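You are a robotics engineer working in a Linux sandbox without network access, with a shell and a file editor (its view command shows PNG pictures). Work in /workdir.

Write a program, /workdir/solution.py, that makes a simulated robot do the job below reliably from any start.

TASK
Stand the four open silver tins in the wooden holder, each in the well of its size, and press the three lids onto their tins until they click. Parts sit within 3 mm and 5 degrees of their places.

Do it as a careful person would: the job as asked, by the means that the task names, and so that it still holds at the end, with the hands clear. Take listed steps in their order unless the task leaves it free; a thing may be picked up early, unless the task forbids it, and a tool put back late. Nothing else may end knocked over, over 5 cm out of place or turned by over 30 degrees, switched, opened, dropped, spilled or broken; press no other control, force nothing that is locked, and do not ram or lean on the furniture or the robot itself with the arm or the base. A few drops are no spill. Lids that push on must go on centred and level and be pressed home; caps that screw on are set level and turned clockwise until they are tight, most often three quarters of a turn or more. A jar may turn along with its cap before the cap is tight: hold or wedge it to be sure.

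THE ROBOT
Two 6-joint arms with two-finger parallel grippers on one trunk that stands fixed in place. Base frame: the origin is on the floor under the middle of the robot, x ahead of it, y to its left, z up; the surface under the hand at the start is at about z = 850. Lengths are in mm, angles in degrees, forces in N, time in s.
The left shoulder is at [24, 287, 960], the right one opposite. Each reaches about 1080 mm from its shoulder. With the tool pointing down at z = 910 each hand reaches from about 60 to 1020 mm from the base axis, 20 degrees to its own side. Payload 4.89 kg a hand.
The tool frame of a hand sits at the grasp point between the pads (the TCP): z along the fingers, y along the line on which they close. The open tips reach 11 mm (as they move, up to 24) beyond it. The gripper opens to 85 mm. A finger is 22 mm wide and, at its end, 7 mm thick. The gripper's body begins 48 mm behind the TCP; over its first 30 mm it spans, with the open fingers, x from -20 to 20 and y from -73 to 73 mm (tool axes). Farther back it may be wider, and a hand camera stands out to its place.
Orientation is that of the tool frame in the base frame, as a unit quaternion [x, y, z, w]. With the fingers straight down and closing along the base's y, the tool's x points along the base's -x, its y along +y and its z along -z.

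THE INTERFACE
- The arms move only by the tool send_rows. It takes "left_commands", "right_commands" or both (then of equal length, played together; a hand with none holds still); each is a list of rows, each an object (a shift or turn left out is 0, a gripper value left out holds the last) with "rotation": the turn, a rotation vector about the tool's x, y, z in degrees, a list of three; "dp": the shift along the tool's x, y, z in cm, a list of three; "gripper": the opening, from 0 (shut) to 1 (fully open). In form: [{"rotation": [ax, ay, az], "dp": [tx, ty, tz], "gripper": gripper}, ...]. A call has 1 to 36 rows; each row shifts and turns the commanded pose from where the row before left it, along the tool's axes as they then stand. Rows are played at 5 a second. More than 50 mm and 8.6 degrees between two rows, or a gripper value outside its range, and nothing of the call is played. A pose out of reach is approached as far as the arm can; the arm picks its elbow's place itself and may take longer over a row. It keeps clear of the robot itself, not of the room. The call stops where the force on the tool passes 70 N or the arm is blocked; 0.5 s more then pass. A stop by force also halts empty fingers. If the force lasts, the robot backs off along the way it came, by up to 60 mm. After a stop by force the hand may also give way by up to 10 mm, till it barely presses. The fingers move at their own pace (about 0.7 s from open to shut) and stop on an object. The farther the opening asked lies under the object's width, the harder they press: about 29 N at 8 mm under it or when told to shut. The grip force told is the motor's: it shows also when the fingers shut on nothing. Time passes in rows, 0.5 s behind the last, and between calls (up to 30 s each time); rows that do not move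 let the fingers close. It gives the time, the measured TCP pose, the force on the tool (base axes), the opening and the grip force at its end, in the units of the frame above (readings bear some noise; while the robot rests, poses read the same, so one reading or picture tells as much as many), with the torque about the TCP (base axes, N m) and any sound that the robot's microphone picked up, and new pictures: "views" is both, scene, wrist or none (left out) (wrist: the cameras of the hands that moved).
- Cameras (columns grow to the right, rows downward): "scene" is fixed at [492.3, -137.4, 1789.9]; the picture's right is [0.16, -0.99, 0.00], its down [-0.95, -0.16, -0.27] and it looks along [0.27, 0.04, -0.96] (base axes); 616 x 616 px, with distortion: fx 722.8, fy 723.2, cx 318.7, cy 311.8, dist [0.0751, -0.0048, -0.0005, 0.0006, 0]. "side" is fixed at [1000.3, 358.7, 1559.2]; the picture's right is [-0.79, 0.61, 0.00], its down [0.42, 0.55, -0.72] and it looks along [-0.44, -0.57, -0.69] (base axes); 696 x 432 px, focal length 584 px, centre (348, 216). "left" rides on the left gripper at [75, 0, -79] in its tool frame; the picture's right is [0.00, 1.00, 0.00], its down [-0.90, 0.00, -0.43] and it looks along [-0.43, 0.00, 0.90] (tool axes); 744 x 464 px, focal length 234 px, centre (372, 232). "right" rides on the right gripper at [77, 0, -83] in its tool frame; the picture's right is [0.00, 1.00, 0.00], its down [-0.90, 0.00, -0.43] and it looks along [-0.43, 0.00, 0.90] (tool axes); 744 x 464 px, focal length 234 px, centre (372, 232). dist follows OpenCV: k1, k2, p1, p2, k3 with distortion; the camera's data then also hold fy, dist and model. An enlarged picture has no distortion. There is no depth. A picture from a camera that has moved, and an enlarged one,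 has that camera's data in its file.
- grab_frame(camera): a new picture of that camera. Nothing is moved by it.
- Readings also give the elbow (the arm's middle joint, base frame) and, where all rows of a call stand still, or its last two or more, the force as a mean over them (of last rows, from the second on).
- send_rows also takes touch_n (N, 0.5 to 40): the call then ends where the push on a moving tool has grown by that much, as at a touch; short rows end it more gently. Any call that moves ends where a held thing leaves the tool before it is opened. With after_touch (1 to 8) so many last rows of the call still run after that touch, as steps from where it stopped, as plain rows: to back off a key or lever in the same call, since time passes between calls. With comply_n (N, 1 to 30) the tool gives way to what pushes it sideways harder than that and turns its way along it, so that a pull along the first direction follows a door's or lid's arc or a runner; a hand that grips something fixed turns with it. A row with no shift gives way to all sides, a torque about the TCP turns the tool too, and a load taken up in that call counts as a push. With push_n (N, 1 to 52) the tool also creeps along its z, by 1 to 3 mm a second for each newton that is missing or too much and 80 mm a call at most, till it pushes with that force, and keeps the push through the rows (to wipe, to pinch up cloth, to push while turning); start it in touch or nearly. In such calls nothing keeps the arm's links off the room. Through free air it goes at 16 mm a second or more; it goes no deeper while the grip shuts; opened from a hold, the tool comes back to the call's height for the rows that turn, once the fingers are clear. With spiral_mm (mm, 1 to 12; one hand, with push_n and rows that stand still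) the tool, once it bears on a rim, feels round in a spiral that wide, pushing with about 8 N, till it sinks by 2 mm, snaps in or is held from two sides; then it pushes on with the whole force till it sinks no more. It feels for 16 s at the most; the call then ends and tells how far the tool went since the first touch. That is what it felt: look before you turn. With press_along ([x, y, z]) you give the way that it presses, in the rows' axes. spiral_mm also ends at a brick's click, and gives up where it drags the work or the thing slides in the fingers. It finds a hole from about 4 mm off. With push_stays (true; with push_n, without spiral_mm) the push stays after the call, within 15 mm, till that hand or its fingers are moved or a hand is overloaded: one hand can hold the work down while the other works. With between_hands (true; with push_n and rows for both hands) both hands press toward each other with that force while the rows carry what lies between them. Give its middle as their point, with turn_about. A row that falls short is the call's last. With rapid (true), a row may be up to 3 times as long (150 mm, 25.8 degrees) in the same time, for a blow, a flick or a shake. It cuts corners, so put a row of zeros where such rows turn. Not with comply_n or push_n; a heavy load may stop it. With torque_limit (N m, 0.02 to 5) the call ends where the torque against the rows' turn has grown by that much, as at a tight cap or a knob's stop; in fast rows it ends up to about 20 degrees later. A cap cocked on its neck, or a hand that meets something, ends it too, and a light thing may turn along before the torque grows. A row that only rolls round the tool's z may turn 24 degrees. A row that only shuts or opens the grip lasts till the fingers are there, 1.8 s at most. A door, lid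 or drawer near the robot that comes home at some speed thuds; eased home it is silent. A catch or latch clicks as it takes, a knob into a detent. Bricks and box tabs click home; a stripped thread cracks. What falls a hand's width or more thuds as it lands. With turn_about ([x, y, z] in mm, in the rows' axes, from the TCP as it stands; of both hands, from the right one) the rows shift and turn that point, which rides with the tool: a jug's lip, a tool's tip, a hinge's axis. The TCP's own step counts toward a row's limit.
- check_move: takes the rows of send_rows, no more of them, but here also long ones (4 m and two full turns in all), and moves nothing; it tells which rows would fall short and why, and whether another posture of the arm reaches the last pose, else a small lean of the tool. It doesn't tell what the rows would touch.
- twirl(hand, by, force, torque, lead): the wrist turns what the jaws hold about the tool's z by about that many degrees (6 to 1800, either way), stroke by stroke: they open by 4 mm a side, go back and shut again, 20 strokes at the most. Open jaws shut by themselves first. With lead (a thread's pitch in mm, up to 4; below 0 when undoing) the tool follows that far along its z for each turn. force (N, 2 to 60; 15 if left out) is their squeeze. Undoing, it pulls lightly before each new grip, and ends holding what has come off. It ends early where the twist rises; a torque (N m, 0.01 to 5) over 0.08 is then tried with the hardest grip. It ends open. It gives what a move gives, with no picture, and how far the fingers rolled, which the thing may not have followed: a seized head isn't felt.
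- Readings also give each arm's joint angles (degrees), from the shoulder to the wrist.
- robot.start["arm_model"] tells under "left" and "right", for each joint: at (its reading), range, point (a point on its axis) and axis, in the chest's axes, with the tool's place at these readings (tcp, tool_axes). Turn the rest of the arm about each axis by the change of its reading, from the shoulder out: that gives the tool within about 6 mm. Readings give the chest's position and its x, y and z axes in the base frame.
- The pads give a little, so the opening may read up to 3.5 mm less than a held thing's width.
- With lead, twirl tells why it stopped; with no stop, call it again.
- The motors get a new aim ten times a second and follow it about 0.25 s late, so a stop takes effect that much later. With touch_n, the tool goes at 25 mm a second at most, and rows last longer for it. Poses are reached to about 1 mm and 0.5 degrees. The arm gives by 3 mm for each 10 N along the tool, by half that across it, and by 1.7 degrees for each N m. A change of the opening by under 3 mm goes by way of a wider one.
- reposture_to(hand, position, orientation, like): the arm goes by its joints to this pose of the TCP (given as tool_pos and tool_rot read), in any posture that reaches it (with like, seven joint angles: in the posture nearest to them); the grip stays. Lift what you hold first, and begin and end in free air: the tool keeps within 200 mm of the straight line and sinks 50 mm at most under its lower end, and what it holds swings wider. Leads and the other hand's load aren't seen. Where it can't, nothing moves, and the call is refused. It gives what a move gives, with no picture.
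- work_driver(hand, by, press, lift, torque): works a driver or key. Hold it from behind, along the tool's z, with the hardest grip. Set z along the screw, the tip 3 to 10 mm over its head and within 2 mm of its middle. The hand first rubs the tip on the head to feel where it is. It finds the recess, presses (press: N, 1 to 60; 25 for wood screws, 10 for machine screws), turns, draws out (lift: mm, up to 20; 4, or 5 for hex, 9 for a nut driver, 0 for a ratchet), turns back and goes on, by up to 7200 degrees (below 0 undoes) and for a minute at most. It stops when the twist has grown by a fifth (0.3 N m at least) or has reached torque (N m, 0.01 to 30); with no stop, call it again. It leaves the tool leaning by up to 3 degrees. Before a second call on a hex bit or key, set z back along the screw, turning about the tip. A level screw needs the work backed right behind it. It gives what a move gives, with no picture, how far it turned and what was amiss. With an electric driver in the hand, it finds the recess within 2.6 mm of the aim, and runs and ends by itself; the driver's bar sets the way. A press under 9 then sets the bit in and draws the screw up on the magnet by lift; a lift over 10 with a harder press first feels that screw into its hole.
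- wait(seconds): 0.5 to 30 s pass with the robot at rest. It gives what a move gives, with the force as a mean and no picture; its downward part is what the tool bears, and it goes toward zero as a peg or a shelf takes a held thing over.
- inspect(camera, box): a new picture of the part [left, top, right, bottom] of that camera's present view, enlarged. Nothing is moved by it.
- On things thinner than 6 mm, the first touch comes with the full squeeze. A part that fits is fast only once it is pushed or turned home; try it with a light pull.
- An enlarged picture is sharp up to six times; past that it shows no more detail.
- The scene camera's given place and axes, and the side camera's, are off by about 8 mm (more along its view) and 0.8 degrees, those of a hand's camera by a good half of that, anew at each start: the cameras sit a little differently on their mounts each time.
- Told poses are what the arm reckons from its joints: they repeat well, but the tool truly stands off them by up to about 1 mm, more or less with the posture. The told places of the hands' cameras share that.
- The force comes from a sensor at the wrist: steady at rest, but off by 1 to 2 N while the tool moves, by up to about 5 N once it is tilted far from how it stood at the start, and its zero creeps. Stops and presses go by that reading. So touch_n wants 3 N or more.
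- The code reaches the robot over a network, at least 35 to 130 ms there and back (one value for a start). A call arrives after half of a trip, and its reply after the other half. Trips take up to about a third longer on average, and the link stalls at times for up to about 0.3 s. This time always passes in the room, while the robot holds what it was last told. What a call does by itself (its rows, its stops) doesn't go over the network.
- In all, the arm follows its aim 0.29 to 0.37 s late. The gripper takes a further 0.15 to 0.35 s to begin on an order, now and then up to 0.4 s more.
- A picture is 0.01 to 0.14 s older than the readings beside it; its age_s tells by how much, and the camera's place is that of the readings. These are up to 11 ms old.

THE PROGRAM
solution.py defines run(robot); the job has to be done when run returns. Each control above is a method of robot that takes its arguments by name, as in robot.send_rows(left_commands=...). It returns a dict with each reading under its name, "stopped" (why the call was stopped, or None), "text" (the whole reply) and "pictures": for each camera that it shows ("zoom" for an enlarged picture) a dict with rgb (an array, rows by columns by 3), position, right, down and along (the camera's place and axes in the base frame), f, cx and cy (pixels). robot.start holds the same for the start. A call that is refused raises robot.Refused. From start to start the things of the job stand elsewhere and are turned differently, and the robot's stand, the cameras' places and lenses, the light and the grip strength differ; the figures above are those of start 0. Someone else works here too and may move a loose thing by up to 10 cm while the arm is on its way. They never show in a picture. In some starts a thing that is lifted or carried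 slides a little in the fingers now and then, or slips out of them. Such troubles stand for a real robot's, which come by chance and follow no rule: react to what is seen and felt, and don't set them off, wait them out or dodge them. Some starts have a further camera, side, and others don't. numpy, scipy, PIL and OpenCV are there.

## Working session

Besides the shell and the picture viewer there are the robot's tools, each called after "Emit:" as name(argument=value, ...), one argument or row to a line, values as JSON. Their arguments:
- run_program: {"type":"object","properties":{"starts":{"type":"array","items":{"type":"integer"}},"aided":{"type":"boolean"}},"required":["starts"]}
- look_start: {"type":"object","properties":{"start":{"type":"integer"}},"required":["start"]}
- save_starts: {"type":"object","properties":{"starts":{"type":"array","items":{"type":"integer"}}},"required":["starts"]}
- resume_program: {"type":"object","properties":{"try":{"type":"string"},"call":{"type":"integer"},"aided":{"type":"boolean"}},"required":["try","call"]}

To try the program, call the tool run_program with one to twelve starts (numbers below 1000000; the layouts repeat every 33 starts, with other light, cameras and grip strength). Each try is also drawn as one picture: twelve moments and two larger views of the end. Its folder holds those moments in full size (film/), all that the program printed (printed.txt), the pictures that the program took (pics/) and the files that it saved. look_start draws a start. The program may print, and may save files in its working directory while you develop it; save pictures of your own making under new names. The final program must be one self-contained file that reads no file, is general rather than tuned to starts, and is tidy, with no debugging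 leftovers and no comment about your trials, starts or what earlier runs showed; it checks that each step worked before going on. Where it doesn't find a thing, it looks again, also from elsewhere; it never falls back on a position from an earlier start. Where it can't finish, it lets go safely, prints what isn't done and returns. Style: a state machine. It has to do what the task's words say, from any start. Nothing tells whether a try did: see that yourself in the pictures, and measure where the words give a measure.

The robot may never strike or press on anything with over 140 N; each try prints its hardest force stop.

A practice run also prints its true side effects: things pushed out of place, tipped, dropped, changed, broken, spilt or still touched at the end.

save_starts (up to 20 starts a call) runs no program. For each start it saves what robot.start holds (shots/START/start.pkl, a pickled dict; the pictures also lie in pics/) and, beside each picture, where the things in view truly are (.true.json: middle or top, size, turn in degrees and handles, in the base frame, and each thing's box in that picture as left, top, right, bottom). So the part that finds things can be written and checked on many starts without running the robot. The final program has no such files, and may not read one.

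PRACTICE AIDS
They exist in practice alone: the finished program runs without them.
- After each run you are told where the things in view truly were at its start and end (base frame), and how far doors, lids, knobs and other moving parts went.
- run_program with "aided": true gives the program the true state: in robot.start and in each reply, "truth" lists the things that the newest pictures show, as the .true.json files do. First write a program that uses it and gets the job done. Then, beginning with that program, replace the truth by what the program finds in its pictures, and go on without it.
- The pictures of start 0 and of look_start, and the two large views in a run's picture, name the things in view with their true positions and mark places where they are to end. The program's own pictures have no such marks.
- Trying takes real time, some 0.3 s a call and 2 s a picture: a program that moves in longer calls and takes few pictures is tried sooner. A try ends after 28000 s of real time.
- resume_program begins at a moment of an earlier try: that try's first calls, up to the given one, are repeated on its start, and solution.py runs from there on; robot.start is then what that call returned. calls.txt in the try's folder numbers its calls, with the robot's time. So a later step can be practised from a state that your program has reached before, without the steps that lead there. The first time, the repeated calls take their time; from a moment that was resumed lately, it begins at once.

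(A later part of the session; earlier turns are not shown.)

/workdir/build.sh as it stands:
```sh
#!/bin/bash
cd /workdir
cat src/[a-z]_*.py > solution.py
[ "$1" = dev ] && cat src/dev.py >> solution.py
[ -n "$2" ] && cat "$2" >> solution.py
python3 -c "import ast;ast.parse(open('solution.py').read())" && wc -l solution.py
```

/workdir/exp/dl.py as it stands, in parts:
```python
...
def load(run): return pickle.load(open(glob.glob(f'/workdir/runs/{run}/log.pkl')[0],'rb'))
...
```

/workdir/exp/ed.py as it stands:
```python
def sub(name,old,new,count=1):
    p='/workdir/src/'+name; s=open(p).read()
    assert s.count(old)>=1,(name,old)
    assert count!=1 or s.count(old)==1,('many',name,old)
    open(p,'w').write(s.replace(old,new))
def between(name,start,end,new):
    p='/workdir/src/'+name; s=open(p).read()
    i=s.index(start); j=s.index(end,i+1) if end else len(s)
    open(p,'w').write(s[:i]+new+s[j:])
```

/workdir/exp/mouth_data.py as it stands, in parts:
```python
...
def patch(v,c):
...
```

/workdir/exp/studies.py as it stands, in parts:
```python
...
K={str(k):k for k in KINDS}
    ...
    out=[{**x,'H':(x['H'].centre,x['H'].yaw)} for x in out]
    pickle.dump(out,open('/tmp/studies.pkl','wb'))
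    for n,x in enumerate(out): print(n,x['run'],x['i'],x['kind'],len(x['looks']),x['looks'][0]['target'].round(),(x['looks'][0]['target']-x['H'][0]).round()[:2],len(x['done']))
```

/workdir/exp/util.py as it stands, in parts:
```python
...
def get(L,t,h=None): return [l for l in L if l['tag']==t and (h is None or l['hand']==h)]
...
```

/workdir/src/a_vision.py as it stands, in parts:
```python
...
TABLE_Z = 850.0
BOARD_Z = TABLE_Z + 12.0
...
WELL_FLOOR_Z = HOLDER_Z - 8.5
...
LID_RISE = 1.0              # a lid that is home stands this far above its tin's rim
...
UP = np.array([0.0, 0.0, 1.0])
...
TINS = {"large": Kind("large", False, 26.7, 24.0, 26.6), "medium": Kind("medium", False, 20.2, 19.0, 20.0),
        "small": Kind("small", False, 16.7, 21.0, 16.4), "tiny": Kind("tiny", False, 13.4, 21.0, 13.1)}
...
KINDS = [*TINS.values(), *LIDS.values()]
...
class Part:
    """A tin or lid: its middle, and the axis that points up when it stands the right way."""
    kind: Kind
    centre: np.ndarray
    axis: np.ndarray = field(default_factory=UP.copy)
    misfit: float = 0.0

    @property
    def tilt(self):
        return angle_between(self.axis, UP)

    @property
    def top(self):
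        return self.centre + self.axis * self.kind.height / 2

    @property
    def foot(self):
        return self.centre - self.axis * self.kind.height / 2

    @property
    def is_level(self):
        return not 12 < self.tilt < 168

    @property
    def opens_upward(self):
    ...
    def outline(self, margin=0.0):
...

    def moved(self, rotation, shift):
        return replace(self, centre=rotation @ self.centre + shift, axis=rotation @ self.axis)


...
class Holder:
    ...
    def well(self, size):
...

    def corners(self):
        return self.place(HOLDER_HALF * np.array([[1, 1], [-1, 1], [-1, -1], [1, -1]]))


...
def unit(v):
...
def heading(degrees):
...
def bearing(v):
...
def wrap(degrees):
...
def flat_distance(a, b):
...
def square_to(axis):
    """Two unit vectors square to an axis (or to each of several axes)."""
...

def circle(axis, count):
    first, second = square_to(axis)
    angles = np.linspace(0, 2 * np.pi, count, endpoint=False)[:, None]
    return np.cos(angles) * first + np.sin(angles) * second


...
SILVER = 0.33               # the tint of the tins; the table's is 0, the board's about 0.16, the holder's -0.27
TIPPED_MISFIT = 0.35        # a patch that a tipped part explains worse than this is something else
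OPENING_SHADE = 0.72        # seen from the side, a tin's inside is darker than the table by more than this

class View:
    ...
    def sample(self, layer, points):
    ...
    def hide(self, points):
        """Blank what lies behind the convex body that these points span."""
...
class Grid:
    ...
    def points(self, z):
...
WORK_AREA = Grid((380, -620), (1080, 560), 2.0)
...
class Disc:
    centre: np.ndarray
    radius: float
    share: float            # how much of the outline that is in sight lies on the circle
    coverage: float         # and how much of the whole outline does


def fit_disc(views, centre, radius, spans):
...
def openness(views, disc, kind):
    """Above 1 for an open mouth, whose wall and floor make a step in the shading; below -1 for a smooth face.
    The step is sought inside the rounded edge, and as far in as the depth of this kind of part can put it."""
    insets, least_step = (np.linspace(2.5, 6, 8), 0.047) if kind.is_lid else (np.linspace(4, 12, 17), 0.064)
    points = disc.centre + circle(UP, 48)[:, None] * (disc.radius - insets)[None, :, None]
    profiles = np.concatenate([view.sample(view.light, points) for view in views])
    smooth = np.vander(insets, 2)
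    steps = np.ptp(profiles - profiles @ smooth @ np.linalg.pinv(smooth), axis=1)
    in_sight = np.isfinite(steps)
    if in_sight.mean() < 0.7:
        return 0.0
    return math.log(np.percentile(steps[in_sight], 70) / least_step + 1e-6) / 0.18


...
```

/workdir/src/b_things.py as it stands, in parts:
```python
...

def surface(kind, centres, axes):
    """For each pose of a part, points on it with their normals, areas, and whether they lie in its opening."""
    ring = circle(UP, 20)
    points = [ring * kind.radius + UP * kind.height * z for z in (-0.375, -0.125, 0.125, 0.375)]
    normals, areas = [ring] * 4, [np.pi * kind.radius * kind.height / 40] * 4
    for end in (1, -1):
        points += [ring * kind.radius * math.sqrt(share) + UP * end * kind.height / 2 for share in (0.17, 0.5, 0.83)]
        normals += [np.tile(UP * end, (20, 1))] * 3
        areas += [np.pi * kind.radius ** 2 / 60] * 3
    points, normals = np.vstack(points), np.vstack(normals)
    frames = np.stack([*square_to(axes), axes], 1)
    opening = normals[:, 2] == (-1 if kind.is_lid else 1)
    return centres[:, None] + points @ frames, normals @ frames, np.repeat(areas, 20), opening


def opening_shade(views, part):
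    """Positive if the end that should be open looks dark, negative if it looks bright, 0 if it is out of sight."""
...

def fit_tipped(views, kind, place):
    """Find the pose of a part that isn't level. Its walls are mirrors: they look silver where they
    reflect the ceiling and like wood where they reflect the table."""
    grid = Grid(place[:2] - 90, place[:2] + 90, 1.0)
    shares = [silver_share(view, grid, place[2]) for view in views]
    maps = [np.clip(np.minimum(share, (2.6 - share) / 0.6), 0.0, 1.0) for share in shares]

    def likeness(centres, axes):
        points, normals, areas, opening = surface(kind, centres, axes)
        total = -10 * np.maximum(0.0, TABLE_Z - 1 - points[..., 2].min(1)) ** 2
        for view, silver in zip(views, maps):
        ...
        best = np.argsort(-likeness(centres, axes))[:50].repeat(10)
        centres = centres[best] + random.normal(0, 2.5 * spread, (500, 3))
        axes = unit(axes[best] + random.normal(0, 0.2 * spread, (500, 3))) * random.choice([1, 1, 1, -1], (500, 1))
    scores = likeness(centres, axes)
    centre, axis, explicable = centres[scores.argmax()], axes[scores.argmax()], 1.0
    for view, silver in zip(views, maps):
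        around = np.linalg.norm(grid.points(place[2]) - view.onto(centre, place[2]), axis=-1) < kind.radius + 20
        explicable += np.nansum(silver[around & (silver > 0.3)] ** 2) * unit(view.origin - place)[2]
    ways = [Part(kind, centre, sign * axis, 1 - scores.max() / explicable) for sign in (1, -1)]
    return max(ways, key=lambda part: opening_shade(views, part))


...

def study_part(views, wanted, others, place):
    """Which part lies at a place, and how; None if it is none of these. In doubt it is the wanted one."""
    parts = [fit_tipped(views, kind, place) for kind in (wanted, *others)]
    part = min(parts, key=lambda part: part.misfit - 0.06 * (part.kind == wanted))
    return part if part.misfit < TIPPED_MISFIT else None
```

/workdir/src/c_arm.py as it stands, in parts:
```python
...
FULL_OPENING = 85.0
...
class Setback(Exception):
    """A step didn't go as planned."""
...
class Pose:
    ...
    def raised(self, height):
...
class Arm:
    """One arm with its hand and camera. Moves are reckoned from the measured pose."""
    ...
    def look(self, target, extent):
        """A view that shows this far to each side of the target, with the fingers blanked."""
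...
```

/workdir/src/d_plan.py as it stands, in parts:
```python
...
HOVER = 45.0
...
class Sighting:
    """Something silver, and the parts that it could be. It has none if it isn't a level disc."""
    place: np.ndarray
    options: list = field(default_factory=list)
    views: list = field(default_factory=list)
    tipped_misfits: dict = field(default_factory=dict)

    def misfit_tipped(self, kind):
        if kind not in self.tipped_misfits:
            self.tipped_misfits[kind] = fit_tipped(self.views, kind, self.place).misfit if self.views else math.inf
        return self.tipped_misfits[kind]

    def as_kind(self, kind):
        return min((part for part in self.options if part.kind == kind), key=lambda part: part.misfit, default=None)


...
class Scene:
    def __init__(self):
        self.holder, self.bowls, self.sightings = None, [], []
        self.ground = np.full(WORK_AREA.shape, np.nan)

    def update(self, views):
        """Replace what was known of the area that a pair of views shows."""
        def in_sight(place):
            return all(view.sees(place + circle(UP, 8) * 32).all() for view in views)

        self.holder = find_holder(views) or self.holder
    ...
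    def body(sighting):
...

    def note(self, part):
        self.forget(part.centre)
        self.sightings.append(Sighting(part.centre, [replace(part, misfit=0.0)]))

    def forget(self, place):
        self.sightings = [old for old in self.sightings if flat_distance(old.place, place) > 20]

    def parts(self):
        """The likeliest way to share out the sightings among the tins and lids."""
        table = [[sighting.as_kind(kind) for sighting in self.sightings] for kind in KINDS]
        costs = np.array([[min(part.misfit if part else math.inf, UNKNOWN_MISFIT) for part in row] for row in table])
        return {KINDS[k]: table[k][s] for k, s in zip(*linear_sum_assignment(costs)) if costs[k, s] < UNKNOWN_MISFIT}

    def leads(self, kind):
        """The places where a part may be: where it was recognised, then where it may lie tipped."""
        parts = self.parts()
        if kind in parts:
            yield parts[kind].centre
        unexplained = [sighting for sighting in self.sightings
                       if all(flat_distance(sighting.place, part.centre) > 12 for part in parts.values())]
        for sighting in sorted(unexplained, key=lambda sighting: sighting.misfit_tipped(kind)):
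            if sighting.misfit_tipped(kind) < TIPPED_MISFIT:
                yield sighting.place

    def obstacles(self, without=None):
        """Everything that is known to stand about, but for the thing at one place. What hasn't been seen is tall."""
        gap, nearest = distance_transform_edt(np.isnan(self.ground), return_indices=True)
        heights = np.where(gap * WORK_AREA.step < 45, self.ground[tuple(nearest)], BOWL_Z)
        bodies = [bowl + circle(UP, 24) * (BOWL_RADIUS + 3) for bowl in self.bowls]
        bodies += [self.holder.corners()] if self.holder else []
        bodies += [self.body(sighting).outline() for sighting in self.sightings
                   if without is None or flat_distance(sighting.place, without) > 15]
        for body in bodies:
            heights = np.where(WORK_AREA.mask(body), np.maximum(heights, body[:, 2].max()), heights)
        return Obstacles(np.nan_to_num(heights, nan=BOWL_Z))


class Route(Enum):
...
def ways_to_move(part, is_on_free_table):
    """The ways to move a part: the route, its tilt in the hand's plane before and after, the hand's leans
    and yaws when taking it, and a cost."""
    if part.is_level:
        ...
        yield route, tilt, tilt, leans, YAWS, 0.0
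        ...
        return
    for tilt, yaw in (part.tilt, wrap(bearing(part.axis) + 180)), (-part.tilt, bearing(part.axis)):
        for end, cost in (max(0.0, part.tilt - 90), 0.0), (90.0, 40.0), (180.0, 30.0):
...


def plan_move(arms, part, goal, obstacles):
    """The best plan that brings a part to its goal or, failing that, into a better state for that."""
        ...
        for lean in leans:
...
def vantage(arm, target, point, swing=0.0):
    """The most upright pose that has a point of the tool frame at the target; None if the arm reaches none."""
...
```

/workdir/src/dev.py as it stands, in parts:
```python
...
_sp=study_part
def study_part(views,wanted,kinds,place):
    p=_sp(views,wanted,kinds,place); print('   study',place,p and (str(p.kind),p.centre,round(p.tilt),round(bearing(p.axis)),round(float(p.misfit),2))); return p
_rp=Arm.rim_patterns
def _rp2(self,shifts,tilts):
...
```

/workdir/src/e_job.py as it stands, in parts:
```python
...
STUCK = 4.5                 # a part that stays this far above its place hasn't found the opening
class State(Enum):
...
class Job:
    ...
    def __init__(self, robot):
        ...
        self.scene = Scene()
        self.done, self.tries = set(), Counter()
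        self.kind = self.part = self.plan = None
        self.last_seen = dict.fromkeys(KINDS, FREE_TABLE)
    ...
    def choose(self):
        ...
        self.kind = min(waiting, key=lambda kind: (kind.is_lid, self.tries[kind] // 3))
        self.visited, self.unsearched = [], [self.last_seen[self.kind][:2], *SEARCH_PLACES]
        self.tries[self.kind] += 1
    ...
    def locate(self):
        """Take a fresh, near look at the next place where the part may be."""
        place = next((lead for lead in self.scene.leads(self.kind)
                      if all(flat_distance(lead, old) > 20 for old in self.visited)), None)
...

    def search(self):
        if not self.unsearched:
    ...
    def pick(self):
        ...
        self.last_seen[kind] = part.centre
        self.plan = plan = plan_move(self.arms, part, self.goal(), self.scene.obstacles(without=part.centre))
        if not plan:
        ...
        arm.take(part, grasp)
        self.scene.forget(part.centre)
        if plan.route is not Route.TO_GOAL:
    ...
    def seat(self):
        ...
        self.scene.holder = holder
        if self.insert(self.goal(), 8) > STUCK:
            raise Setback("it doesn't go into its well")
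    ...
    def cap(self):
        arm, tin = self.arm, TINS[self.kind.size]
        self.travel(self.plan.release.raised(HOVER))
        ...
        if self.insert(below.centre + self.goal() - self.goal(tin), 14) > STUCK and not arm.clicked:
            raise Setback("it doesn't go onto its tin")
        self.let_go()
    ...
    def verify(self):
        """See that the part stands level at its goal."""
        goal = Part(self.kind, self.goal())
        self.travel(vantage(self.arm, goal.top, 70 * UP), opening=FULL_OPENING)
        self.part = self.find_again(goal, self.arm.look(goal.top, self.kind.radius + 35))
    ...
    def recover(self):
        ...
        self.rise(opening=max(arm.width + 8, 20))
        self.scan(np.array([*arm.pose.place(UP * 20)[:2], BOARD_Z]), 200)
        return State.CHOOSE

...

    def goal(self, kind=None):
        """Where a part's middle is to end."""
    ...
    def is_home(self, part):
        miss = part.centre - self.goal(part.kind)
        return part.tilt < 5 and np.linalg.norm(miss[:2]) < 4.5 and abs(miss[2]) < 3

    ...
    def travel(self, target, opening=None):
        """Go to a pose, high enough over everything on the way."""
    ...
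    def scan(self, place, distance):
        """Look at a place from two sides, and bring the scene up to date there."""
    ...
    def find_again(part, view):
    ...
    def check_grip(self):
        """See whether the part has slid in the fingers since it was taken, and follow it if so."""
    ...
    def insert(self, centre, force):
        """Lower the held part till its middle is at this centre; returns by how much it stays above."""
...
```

```bash
cd /workdir; cp -r src /tmp/src_before_face; cat > /tmp/e1.py <<'EOF'
import sys; sys.path.insert(0,'exp')
from ed import *
# ---- things
sub('a_vision.py','return not 12 < self.tilt < 168','return not 3 < self.tilt < 177')
sub('a_vision.py','''    def moved(self, rotation, shift):''','''    def depth(self, points):
        """How deep points lie inside it."""
        along = (points - self.centre) @ self.axis
        across = np.linalg.norm(points - self.centre - along[..., None] * self.axis, axis=-1)
        return np.minimum(self.kind.radius - across, self.kind.height / 2 - np.abs(along))

    def moved(self, rotation, shift):''')
sub('a_vision.py','''    def corners(self):''','''    def home(self, kind):
        """A part as it is to end."""
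        top = WELL_FLOOR_Z + TINS[kind.size].height + (LID_RISE if kind.is_lid else 0.0)
        return Part(kind, np.array([*self.well(kind.size)[:2], top - kind.height / 2]))

    def corners(self):''')
sub('a_vision.py','''def circle(axis, count):
    first, second = square_to(axis)
''','''def circle(axis, count):
    first, second = square_to(axis[..., None, :])
''')
sub('a_vision.py','''TIPPED_MISFIT = 0.35        # a patch that a tipped part explains worse than this is something else
''','''TIPPED_MISFIT = 0.25        # a patch that a tipped part explains worse than this is something else
LEANING_MISFIT = 0.2        # and so is an outline that a leaning part explains worse than this
''')
sub('a_vision.py','''    coverage: float         # and how much of the whole outline does
''','''    coverage: float         # and how much of the whole outline does
    axis: np.ndarray = field(default_factory=UP.copy)
''')
sub('a_vision.py','''    points = disc.centre + circle(UP, 48)[:, None] * (disc.radius - insets)[None, :, None]
''','''    points = disc.centre + circle(disc.axis, 48)[:, None] * (disc.radius - insets)[None, :, None]
''')
sub('b_things.py','''def surface(kind, centres, axes):''','''def clash(points, others):
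    """How deep points lie in the table and in other parts, on average."""
    return np.clip([TABLE_Z - points[..., 2], *(other.depth(points) for other in others)], 0, 3).sum(0).mean(-1)


def fit_leaning(views, kind, place, others):
    """Find the pose of a part that leans or lies on something, by the outline of its upper face."""
    def likeness(tops, axes, gap):
        rings, edges = circle(axes, 28), []
        inner, outer = (tops[:, None] + rings * (kind.face_radius + offset) for offset in (-gap, gap))
        for view in views:
            tint = view.sample(view.tint, inner)
            step = np.abs(view.sample(view.light, inner) - view.sample(view.light, outer))
            step += 2 * np.maximum(0.0, tint - view.sample(view.tint, outer))
            edges.append(np.nan_to_num(np.tanh(step / (0.12 + 0.1 * gap)) * np.clip((tint - 0.05) / 0.12, 0, 1)))
        waists = (tops - axes * kind.height / 2)[:, None] + rings * 0.9 * kind.radius
        return np.mean(edges, axis=(0, 2)) - 0.5 * clash(waists, others)

    random = np.random.default_rng(1)
    tops = place + random.uniform([-24, -24, -14], [24, 24, 18], (20000, 3))
    axes = unit(UP + random.normal(0, [0.45, 0.45, 0], tops.shape))
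    for gap in (3.0, 2.5, 2.0, 1.6, 1.3, 1.0, 0.8, 0.7, 0.7):
        best = np.argsort(-likeness(tops, axes, gap))[:int(40 * gap ** 2)].repeat(10)
        tops = tops[best] + random.normal(0, 0.45 * gap, (len(best), 3))
        axes = unit(axes[best] + random.normal(0, 0.5 * gap / kind.radius, tops.shape))
    scores = likeness(tops, axes, gap)
    face = Disc(tops[scores.argmax()], kind.face_radius, scores.max(), scores.max(), axes[scores.argmax()])
    way_up = 1 if (openness(views, face, kind) > 0) != kind.is_lid else -1
    return Part(kind, face.centre - face.axis * kind.height / 2, face.axis * way_up, 1 - face.coverage)


def surface(kind, centres, axes):''')
sub('b_things.py','''def fit_tipped(views, kind, place):
    """Find the pose of a part that isn't level. Its walls are mirrors: they look silver where they
    reflect the ceiling and like wood where they reflect the table."""''','''def fit_tipped(views, kind, place, others):
    """Find the pose of a part that has tipped over, by its silver patch. Its walls are mirrors: they look silver
    where they reflect the ceiling and like wood where they reflect the table."""''')
sub('b_things.py','''    ways = [Part(kind, centre, sign * axis, 1 - scores.max() / explicable) for sign in (1, -1)]
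    return max(ways, key=lambda part: opening_shade(views, part))
''','''    misfit = 1 - scores.max() / explicable + 0.5 * clash(Part(kind, centre, axis).outline(-3.0), others)
    ways = [Part(kind, centre, sign * axis, misfit) for sign in (1, -1)]
    return max(ways, key=lambda part: opening_shade(views, part))
''')
between('b_things.py','def study_part(',None,'''def study_part(views, kinds, place, others):
    """Which part lies at a place, and how; None if it is of none of these kinds. In doubt it is of the first."""
    for fit, limit in (fit_leaning, LEANING_MISFIT), (fit_tipped, TIPPED_MISFIT):
        parts = [fit(views, kind, place, others) for kind in kinds]
        part = min(parts, key=lambda part: part.misfit - 0.06 * (part.kind == kinds[0]))
        if part.misfit < limit:
            return part
    return None
''')
# ---- scene
between('d_plan.py','    tipped_misfits: dict','    def as_kind','''    fits: dict = field(default_factory=dict)

    def fitted(self, fit, kind, others):
        """The part of a kind that explains it best, by one of the ways to fit a part that isn't level."""
        if (fit, kind) not in self.fits:
            self.fits[fit, kind] = fit(self.views, kind, self.place, others)
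        return self.fits[fit, kind]

''')
sub('d_plan.py','''        self.ground = np.full(WORK_AREA.shape, np.nan)
''','''        self.ground = np.full(WORK_AREA.shape, np.nan)
        self.done = set()           # the kinds that are in place

    @property
    def placed(self):
        return [self.holder.home(kind) for kind in self.done]
''')
between('d_plan.py','    def note(self, part):','    def parts(self):','''    def note(self, part):
        self.forget(part)
        self.sightings.append(Sighting(part.centre, [replace(part, misfit=0.0)]))

    def forget(self, part):
        self.sightings = [old for old in self.sightings if not part.covers(old.place)]

''')
sub('a_vision.py','''    def depth(self, points):''','''    def covers(self, place):
        return flat_distance(self.centre, place) < self.kind.radius + 6

    def depth(self, points):''')
between('d_plan.py','    def leads(self, kind):','    def obstacles(','''    def leads(self, kind, last_seen):
        """The places where a part may be: where it was recognised, then where it may lean or lie on another part
        near the place where it was last seen, then where it may lie tipped."""
        def away_from(sighting, others):
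            return all(flat_distance(sighting.place, other.centre) > 12 for other in others)

        parts = self.parts()
        if kind in parts:
            yield parts[kind].centre
        loose = [part for part in parts.values() if part.kind not in self.done]
        doubtful = [sighting for sighting in self.sightings if sighting.views and away_from(sighting, loose)]
        near = [sighting for sighting in doubtful if flat_distance(sighting.place, last_seen) < 170]
        unexplained = [sighting for sighting in doubtful if away_from(sighting, parts.values())]
        for fit, sightings, limit in (fit_leaning, near, LEANING_MISFIT), (fit_tipped, unexplained, TIPPED_MISFIT):
            fits = [sighting.fitted(fit, kind, self.placed) for sighting in sightings]
            yield from (part.centre for part in sorted(fits, key=lambda part: part.misfit) if part.misfit < 1.4 * limit)

''')
sub('d_plan.py','''        bodies += [self.holder.corners()] if self.holder else []
        bodies += [self.body(sighting).outline() for sighting in self.sightings
                   if without is None or flat_distance(sighting.place, without) > 15]
''','''        bodies += [self.holder.corners(), *(part.outline() for part in self.placed)] if self.holder else []
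        known = self.placed + ([without] if without else [])
        bodies += [self.body(sighting).outline() for sighting in self.sightings
                   if not any(part.covers(sighting.place) for part in known)]
''')
sub('d_plan.py','but for the thing at one place.','but for one part.')
between('d_plan.py','    for tilt, yaw in (part.tilt,','def plan_move','''    for yaw in wrap(bearing(part.axis) + np.arange(0, 360, 15)):
        tilt = math.degrees(math.atan2(-part.axis @ heading(yaw), part.axis[2]))
        askew = abs(part.axis @ heading(yaw + 90))
        for end, cost in (max(0.0, abs(tilt) - 90), 0.0), (90.0, 40.0), (180.0, 30.0):
            swing = tilt - math.copysign(end, tilt)
            leans = np.arange(max(-50, swing - 50), min(42, swing + 42) + 1, 6)
            if abs(yaw) <= 125 and askew < 0.24 and not 15 < end < 90:
                yield Route.TO_TABLE, tilt, tilt - swing, leans, [yaw], cost + 60 * askew


''')
# ---- job
sub('e_job.py','''        self.done, self.tries = set(), Counter()
''','''        self.done, self.tries = self.scene.done, Counter()
''')
sub('e_job.py','''        self.visited, self.unsearched = [], [self.last_seen''','''        self.plan, self.visited, self.unsearched = None, [], [self.last_seen''')
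between('e_job.py','        place = next((lead for lead','    def search(self):','''        place = next((lead for lead in self.leads() if all(flat_distance(lead, old) > 20 for old in self.visited)), None)
        if place is None:
            return State.SEARCH
        self.visited.append(place)
        self.scan(place, 140)
        self.part = self.scene.parts().get(self.kind)
        if self.part and flat_distance(self.part.centre, place) < 40:
            return State.VERIFY if self.is_home(self.part) else State.PICK
        near = next((lead for lead in self.leads() if flat_distance(lead, place) < 25), None)
        if near is None:
            return State.LOCATE
        self.visited.append(near)
        return State.STUDY

    def study(self):
        """Look from several sides at the place just visited, where a part seems to lean or lie tipped."""
        place, views = self.visited[-1], []
        for pose in filter(None, (vantage(self.arm, place, 85 * UP, swing) for swing in (-65, 0, 65))):
            self.travel(pose, opening=FULL_OPENING)
            views.append(self.arm.look(place, 75))
        missing = [kind for kind in KINDS if kind not in {self.kind, *self.done, *self.scene.parts()}]
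        self.part = study_part(views, [self.kind, *missing], place, self.scene.placed) if len(views) > 1 else None
        if self.part:
            self.scene.note(self.part)
        return State.PICK if self.part and self.part.kind == self.kind else State.LOCATE

''')
sub('e_job.py','plan_move(self.arms, part, self.goal(), self.scene.obstacles(without=part.centre))','plan_move(self.arms, part, self.goal.centre, self.scene.obstacles(without=part))')
sub('e_job.py','self.scene.forget(part.centre)','self.scene.forget(part)')
sub('e_job.py','if self.insert(self.goal(), 8) > STUCK:','if self.insert(self.goal.centre, 8) > STUCK:')
between('e_job.py','        arm, tin = self.arm, TINS[self.kind.size]','            raise Setback("it doesn\'t go onto','''        arm, tin = self.arm, self.scene.holder.home(TINS[self.kind.size])
        self.travel(self.plan.release.raised(HOVER))
        self.check_grip()
        view = arm.look(self.goal.centre, tin.kind.radius + 35)
        view.hide(arm.load.outline(1.0))
        shift = self.find_again(tin, view).centre - tin.centre
        if self.insert(self.goal.centre + shift, 14) > STUCK and not arm.clicked:
''')
sub('e_job.py','''        goal = Part(self.kind, self.goal())
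''','''        goal = self.goal
''')
sub('e_job.py','''        self.scan(np.array([*arm.pose.place(UP * 20)[:2], BOARD_Z]), 200)
''','''        below = np.array([*arm.pose.place(UP * 20)[:2], BOARD_Z])
        if self.plan:
            self.last_seen[self.kind] = below
        self.scan(below, 200)
''')
between('e_job.py','    def goal(self, kind=None):','        return part.tilt < 5','''    @property
    def goal(self):
        return self.scene.holder.home(self.kind)

    def leads(self):
        return self.scene.leads(self.kind, self.last_seen[self.kind])

    def is_home(self, part):
        miss = part.centre - self.scene.holder.home(part.kind).centre
''')
sub('dev.py','''def study_part(views,wanted,kinds,place):
    p=_sp(views,wanted,kinds,place);''','''def study_part(views,kinds,place,others):
    p=_sp(views,kinds,place,others);''')
sub('dev.py','''_rp=Arm.rim_patterns''','''_ft=Sighting.fitted
def _ft2(self,fit,kind,others):
    new=(fit,kind) not in self.fits; p=_ft(self,fit,kind,others)
    if new: print('   fit',fit.__name__,kind,self.place,p.centre,round(p.tilt),round(float(p.misfit),2))
    return p
Sighting.fitted=_ft2
_rp=Arm.rim_patterns''')
EOF
python3 /tmp/e1.py && ./build.sh dev exp/drop_all.py; awk 'length>120' src/[a-z]_*.py; grep -n "goal(" src/*.py; cat exp/dl.py | head -40
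```

```text
1657 solution.py
        place = next((lead for lead in self.leads() if all(flat_distance(lead, old) > 20 for old in self.visited)), None)
src/e_job.py:283:    def goal(self):
import sys; sys.path.insert(0,'/workdir/exp')
from lib import *
import pickle,glob
from util import sheet
np.set_printoptions(precision=2,suppress=True,linewidth=200)
import os
STRESS=[float(x) for x in os.environ.get('STRESS','').split()]
def load(run): return pickle.load(open(glob.glob(f'/workdir/runs/{run}/log.pkl')[0],'rb'))
def pic(l): return dict(rgb=cv2.imdecode(l['jpg'],1),f=l['f'],cx=l['cx'],cy=l['cy'])
def view(l):
    v=View(pic(l),l['origin'],l['axes'],l['tint'])
    if STRESS: v.tint=v.tint*np.float32(STRESS[0])+np.float32(STRESS[1])
    for b in finger_blocks(l['width'],tip_depth(l['width'])+.5): v.hide(l['position']+(b*[1.1,1,1])@l['rotation'].T)
    return v
def draw(im,v,P,col=(255,0,0),r=1):
    for u in v.pixels(np.atleast_2d(P)): cv2.circle(im,(int(round(u[0])),int(round(u[1]))),r,col,-1)
    return im
if __name__=='__main__':
    L=load(sys.argv[1]); idx=[int(a) for a in sys.argv[2:]]
    ims=[cv2.putText(pic(L[i])['rgb'],f"{i} {L[i]['state']} {L[i]['kind']}",(5,25),0,.8,(255,255,0),2) for i in idx]
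    n=len(ims); sheet(ims,1 if n==1 else 2 if n<=4 else 3 if n<=9 else 4,scale=1 if n<=2 else .8 if n<=4 else .6 if n<=9 else .5)
```

```bash
cd /workdir; cat exp/lib.py | head; python3 - <<'EOF'
import sys,re; sys.path.insert(0,'exp')
from ed import *
sub('e_job.py','''        self.done, self.tries = self.scene.done, Counter()
''','''        self.tries = Counter()
''')
sub('e_job.py','self.done','self.scene.done',0)
sub('e_job.py','''        place = next((lead for lead in self.leads() if all(flat_distance(lead, old) > 20 for old in self.visited)), None)
''','''        unvisited = (lead for lead in self.leads() if all(flat_distance(lead, old) > 20 for old in self.visited))
        place = next(unvisited, None)
''')
EOF
awk 'length>120' src/[a-z]_*.py
cat > exp/t42.py <<'EOF'
from studies import *
from multiprocessing import Pool
cv2.setNumThreads(1)
S=pickle.load(open('/tmp/studies.pkl','rb'))
def one(n):
    x=S[n]; V=[view(l) for l in x['looks']]; kind=K[x['kind']]; place=x['looks'][0]['target']
    P=placed(Holder(*x['H']),x['done']-{x['kind']})
    a=fit_leaning(V,kind,place,P); b=fit_tipped(V,kind,place,P); W=[view(l) for l in x['scan']]
    c=fit_leaning(W,kind,place,P); d=fit_tipped(W,kind,place,P)
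    f=lambda p:f"{p.misfit:.2f} {p.centre.round().astype(int).tolist()} t{p.tilt:.0f} b{bearing(p.axis):.0f}"
    return f"{n} {x['run'][:3]}_{x['run'][9:]} {x['kind']} v{len(V)} {'*' if a.misfit<LEANING_MISFIT else ''}{f(a)} | {'*' if a.misfit>=LEANING_MISFIT and b.misfit<TIPPED_MISFIT else ''}{f(b)} | {c.misfit:.2f} {d.misfit:.2f}"
print('\n'.join(Pool().map(one,range(len(S)),1)).replace(', ',','))
EOF
time python3 exp/t42.py
```

```text
import glob
exec(compile(''.join(open(f).read() for f in sorted(glob.glob('/workdir/src/[a-z]_*.py'))),'sol','exec'))
0 021_10 large tin v3 *0.01 [916,-131,895] t3 b5 | -0.04 [916,-130,894] t177 b62 | 0.07 -0.08
1 021_10 large lid v3 0.48 [785,486,877] t140 b138 | 0.41 [792,483,875] t39 b14 | 0.54 0.26
2 021_10 small lid v3 0.60 [796,0,865] t149 b-2 | *0.18 [794,0,866] t58 b179 | 0.57 0.11
3 021_10 large lid v3 *0.00 [860,39,882] t13 b-55 | 0.28 [860,39,880] t11 b-55 | 0.00 0.30
4 021_10 large lid v1 0.25 [1081,-520,869] t161 b42 | 0.38 [1065,-516,877] t66 b-177 | 0.30 0.32
5 021_14 medium tin v3 0.54 [829,47,868] t53 b-81 | *0.10 [831,41,870] t95 b89 | 0.56 0.06
6 021_14 large lid v3 *0.00 [811,134,882] t13 b51 | 0.53 [813,131,874] t17 b136 | 0.02 0.40
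7 021_14 small lid v3 0.53 [746,124,866] t152 b5 | *0.11 [744,123,866] t59 b180 | 0.52 0.08
8 021_2 medium tin v3 *0.00 [797,49,895] t1 b-13 | 1.56 [815,61,879] t170 b24 | 0.02 1.25
9 021_2 large tin v3 *0.14 [812,57,873] t2 b-55 | 0.07 [805,54,887] t158 b120 | 0.17 0.04
10 021_2 large tin v3 *0.09 [629,265,860] t21 b-154 | 0.23 [628,265,860] t177 b1 | 0.02 0.12
11 021_3 large tin v3 *0.03 [802,32,870] t23 b89 | 0.05 [802,32,867] t163 b-83 | 0.04 0.04
12 021_3 large lid v3 *0.05 [791,122,886] t24 b144 | 1.08 [811,110,874] t18 b142 | 0.09 0.59
13 021_3 small lid v3 *0.00 [724,104,883] t28 b-167 | 0.88 [734,107,877] t13 b-117 | 0.02 0.68
14 021_3 small lid v3 *0.04 [528,-4,871] t19 b142 | 0.14 [529,-6,866] t35 b93 | 0.15 0.08
15 021_3 small lid v3 0.37 [529,-6,864] t168 b-168 | *0.10 [530,-7,863] t150 b126 | 0.26 0.07
16 021_3 small tin v3 0.29 [529,-6,860] t7 b-15 | *0.12 [529,-6,861] t167 b145 | 0.20 0.09
17 021_3 small tin v3 0.26 [529,-9,860] t5 b-41 | *0.06 [528,-9,862] t13 b-41 | 0.24 0.06
18 021_4 large lid v1 0.27 [1072,-467,876] t165 b53 | 0.30 [1077,-467,868] t27 b-151 | 0.27 0.33
19 021_4 large lid v1 0.23 [1077,-468,872] t164 b52 | 0.26 [1065,-466,876] t65 b-174 | 0.28 0.30
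20 021_4 small lid v3 0.25 [791,59,865] t45 b-180 | *0.05 [791,59,865] t54 b-179 | 0.21 0.03
21 021_5 large lid v3 *0.04 [894,27,886] t22 b133 | 0.65 [905,14,880] t18 b127 | 0.02 0.67
22 021_5 small lid v3 *0.17 [854,23,882] t27 b47 | 0.85 [844,12,878] t13 b-102 | 0.21 0.72
23 021_5 small lid v3 *0.12 [847,25,882] t28 b74 | 0.66 [842,13,881] t13 b-13 | 0.13 0.80
24 021_5 tiny lid v3 0.46 [842,6,886] t179 b42 | 0.37 [843,7,888] t30 b-80 | 0.37 0.49
25 021_5 small lid v3 0.63 [843,-1,896] t136 b-98 | 0.77 [842,8,886] t39 b21 | 0.59 0.57
26 021_5 small tin v3 0.45 [840,15,879] t45 b-72 | *0.08 [843,5,882] t109 b86 | 0.46 0.01
27 021_6 large lid v3 *0.01 [853,43,881] t16 b66 | 0.49 [857,39,871] t22 b149 | 0.05 0.50
28 021_6 small lid v3 *0.00 [836,-2,883] t30 b-101 | 0.75 [838,1,879] t17 b-126 | 0.01 0.90
29 021_6 large lid v3 0.49 [788,487,868] t155 b-179 | 0.33 [791,487,870] t41 b15 | 0.56 0.23
30 021_6 large lid v3 0.51 [789,487,867] t26 b1 | 0.36 [792,487,868] t39 b10 | 0.52 0.24
31 021_6 large lid v3 0.48 [788,487,868] t155 b180 | 0.41 [792,487,870] t41 b14 | 0.56 0.30
32 021_6 large lid v1 0.28 [1065,-535,866] t165 b-152 | 0.29 [1072,-517,869] t38 b170 | 0.26 0.32
33 021_6 large lid v3 0.49 [790,488,867] t25 b3 | 0.33 [792,487,868] t37 b13 | 0.56 0.22
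34 016_0 tiny tin v3 *0.05 [722,-320,867] t48 b179 | 0.05 [722,-320,866] t40 b178 | 0.05 0.08
35 016_0 tiny tin v3 0.42 [680,12,862] t40 b-59 | *-0.03 [684,6,863] t80 b-13 | 0.35 -0.03
36 016_0 tiny tin v3 0.37 [556,9,862] t42 b-83 | *-0.02 [556,1,863] t80 b-33 | 0.31 -0.04
37 016_12 small tin v3 *0.04 [926,-220,871] t9 b4 | 0.01 [927,-220,870] t4 b-43 | 0.05 0.02
38 016_12 tiny tin v3 0.27 [717,-322,859] t32 b-142 | *0.08 [713,-325,863] t92 b-180 | 0.21 0.05
39 016_17 tiny tin v3 0.42 [680,-145,859] t40 b147 | *0.10 [675,-142,862] t90 b-180 | 0.33 0.05
40 016_26 tiny tin v3 0.27 [675,-248,860] t31 b-158 | *0.05 [671,-251,862] t90 b180 | 0.21 0.04
41 016_42 tiny tin v3 0.30 [729,-257,855] t24 b-167 | *0.21 [725,-259,861] t90 b-175 | 0.27 0.11
42 016_9 tiny tin v3 0.30 [730,-255,858] t36 b-138 | *0.09 [726,-259,862] t91 b-175 | 0.25 0.06
43 017_110 tiny tin v3 0.28 [679,-275,858] t35 b-141 | *0.07 [674,-279,862] t89 b-178 | 0.24 0.04
44 017_118 tiny tin v3 0.31 [675,-66,856] t31 b173 | *0.02 [669,-66,863] t89 b-179 | 0.22 0.02
45 017_99 tiny tin v3 *0.02 [722,-321,866] t41 b-178 | 0.06 [722,-321,865] t38 b-178 | 0.03 0.07
46 013_12 small tin v3 *0.04 [926,-220,872] t10 b-7 | 0.03 [927,-219,870] t7 b-9 | 0.05 0.03
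47 013_12 tiny tin v3 0.28 [716,-323,857] t27 b-145 | *0.09 [713,-325,863] t91 b179 | 0.21 0.06
48 013_12 tiny lid v3 *0.02 [794,-47,865] t119 b-1 | 0.22 [791,-47,864] t87 b-180 | 0.03 0.15
49 013_19 tiny tin v3 0.38 [673,-59,861] t52 b-125 | *0.08 [669,-66,863] t91 b179 | 0.22 0.08
50 013_42 small tin v3 0.52 [732,-256,863] t56 b172 | 0.43 [730,-258,866] t130 b-153 | 0.47 0.21
51 013_42 tiny tin v3 0.30 [729,-255,857] t29 b-152 | *0.18 [725,-259,862] t92 b-177 | 0.26 0.08
52 013_50 tiny tin v3 0.37 [678,-138,859] t38 b-142 | *0.17 [674,-144,862] t89 b-176 | 0.27 0.13
real	0m42.217s
user	1m19.540s
sys	0m2.701s
```

```bash
cd /workdir; python3 - <<'EOF'
import sys,re; sys.path.insert(0,'exp')
from ed import *
between('a_vision.py','TIPPED_MISFIT = 0.25','OPENING_SHADE','''ASKEW_MISFIT = 0.3          # what a leaning or tipped part explains worse than this is something else
''')
sub('b_things.py','''face.axis * way_up, 1 - face.coverage)''','''face.axis * way_up, 2 * (0.95 - face.coverage))''')
between('b_things.py','''    for fit, limit in (fit_leaning''',None,'''    parts = [fit(views, kind, place, others) for fit in (fit_leaning, fit_tipped) for kind in kinds]
    part = min(parts, key=lambda part: part.misfit - 0.06 * (part.kind == kinds[0]))
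    return part if part.misfit < ASKEW_MISFIT else None
''')
between('d_plan.py','    def leads(self, kind','    def obstacles(','''    def leads(self, kind, last_seen):
        """The places where a part may be: where it was recognised; then where it may lie tipped or,
        near the place where it was last seen, lean or lie on another part."""
        parts, fits = self.parts(), []
        if kind in parts:
            yield parts[kind].centre
        for sighting in self.sightings:
            taken_for = {part.kind for part in parts.values() if flat_distance(sighting.place, part.centre) < 12}
            if sighting.views and not taken_for:
                fits.append(sighting.fitted(fit_tipped, kind, self.placed))
            if sighting.views and taken_for <= self.done and flat_distance(sighting.place, last_seen) < 170:
                fits.append(sighting.fitted(fit_leaning, kind, self.placed))
        for part in sorted(fits, key=lambda part: part.misfit):
            if part.misfit < 1.2 * ASKEW_MISFIT:
                yield part.centre

''')
EOF
./build.sh dev exp/drop_all.py; awk 'length>120' src/[a-z]_*.py
```

```text
1653 solution.py
```

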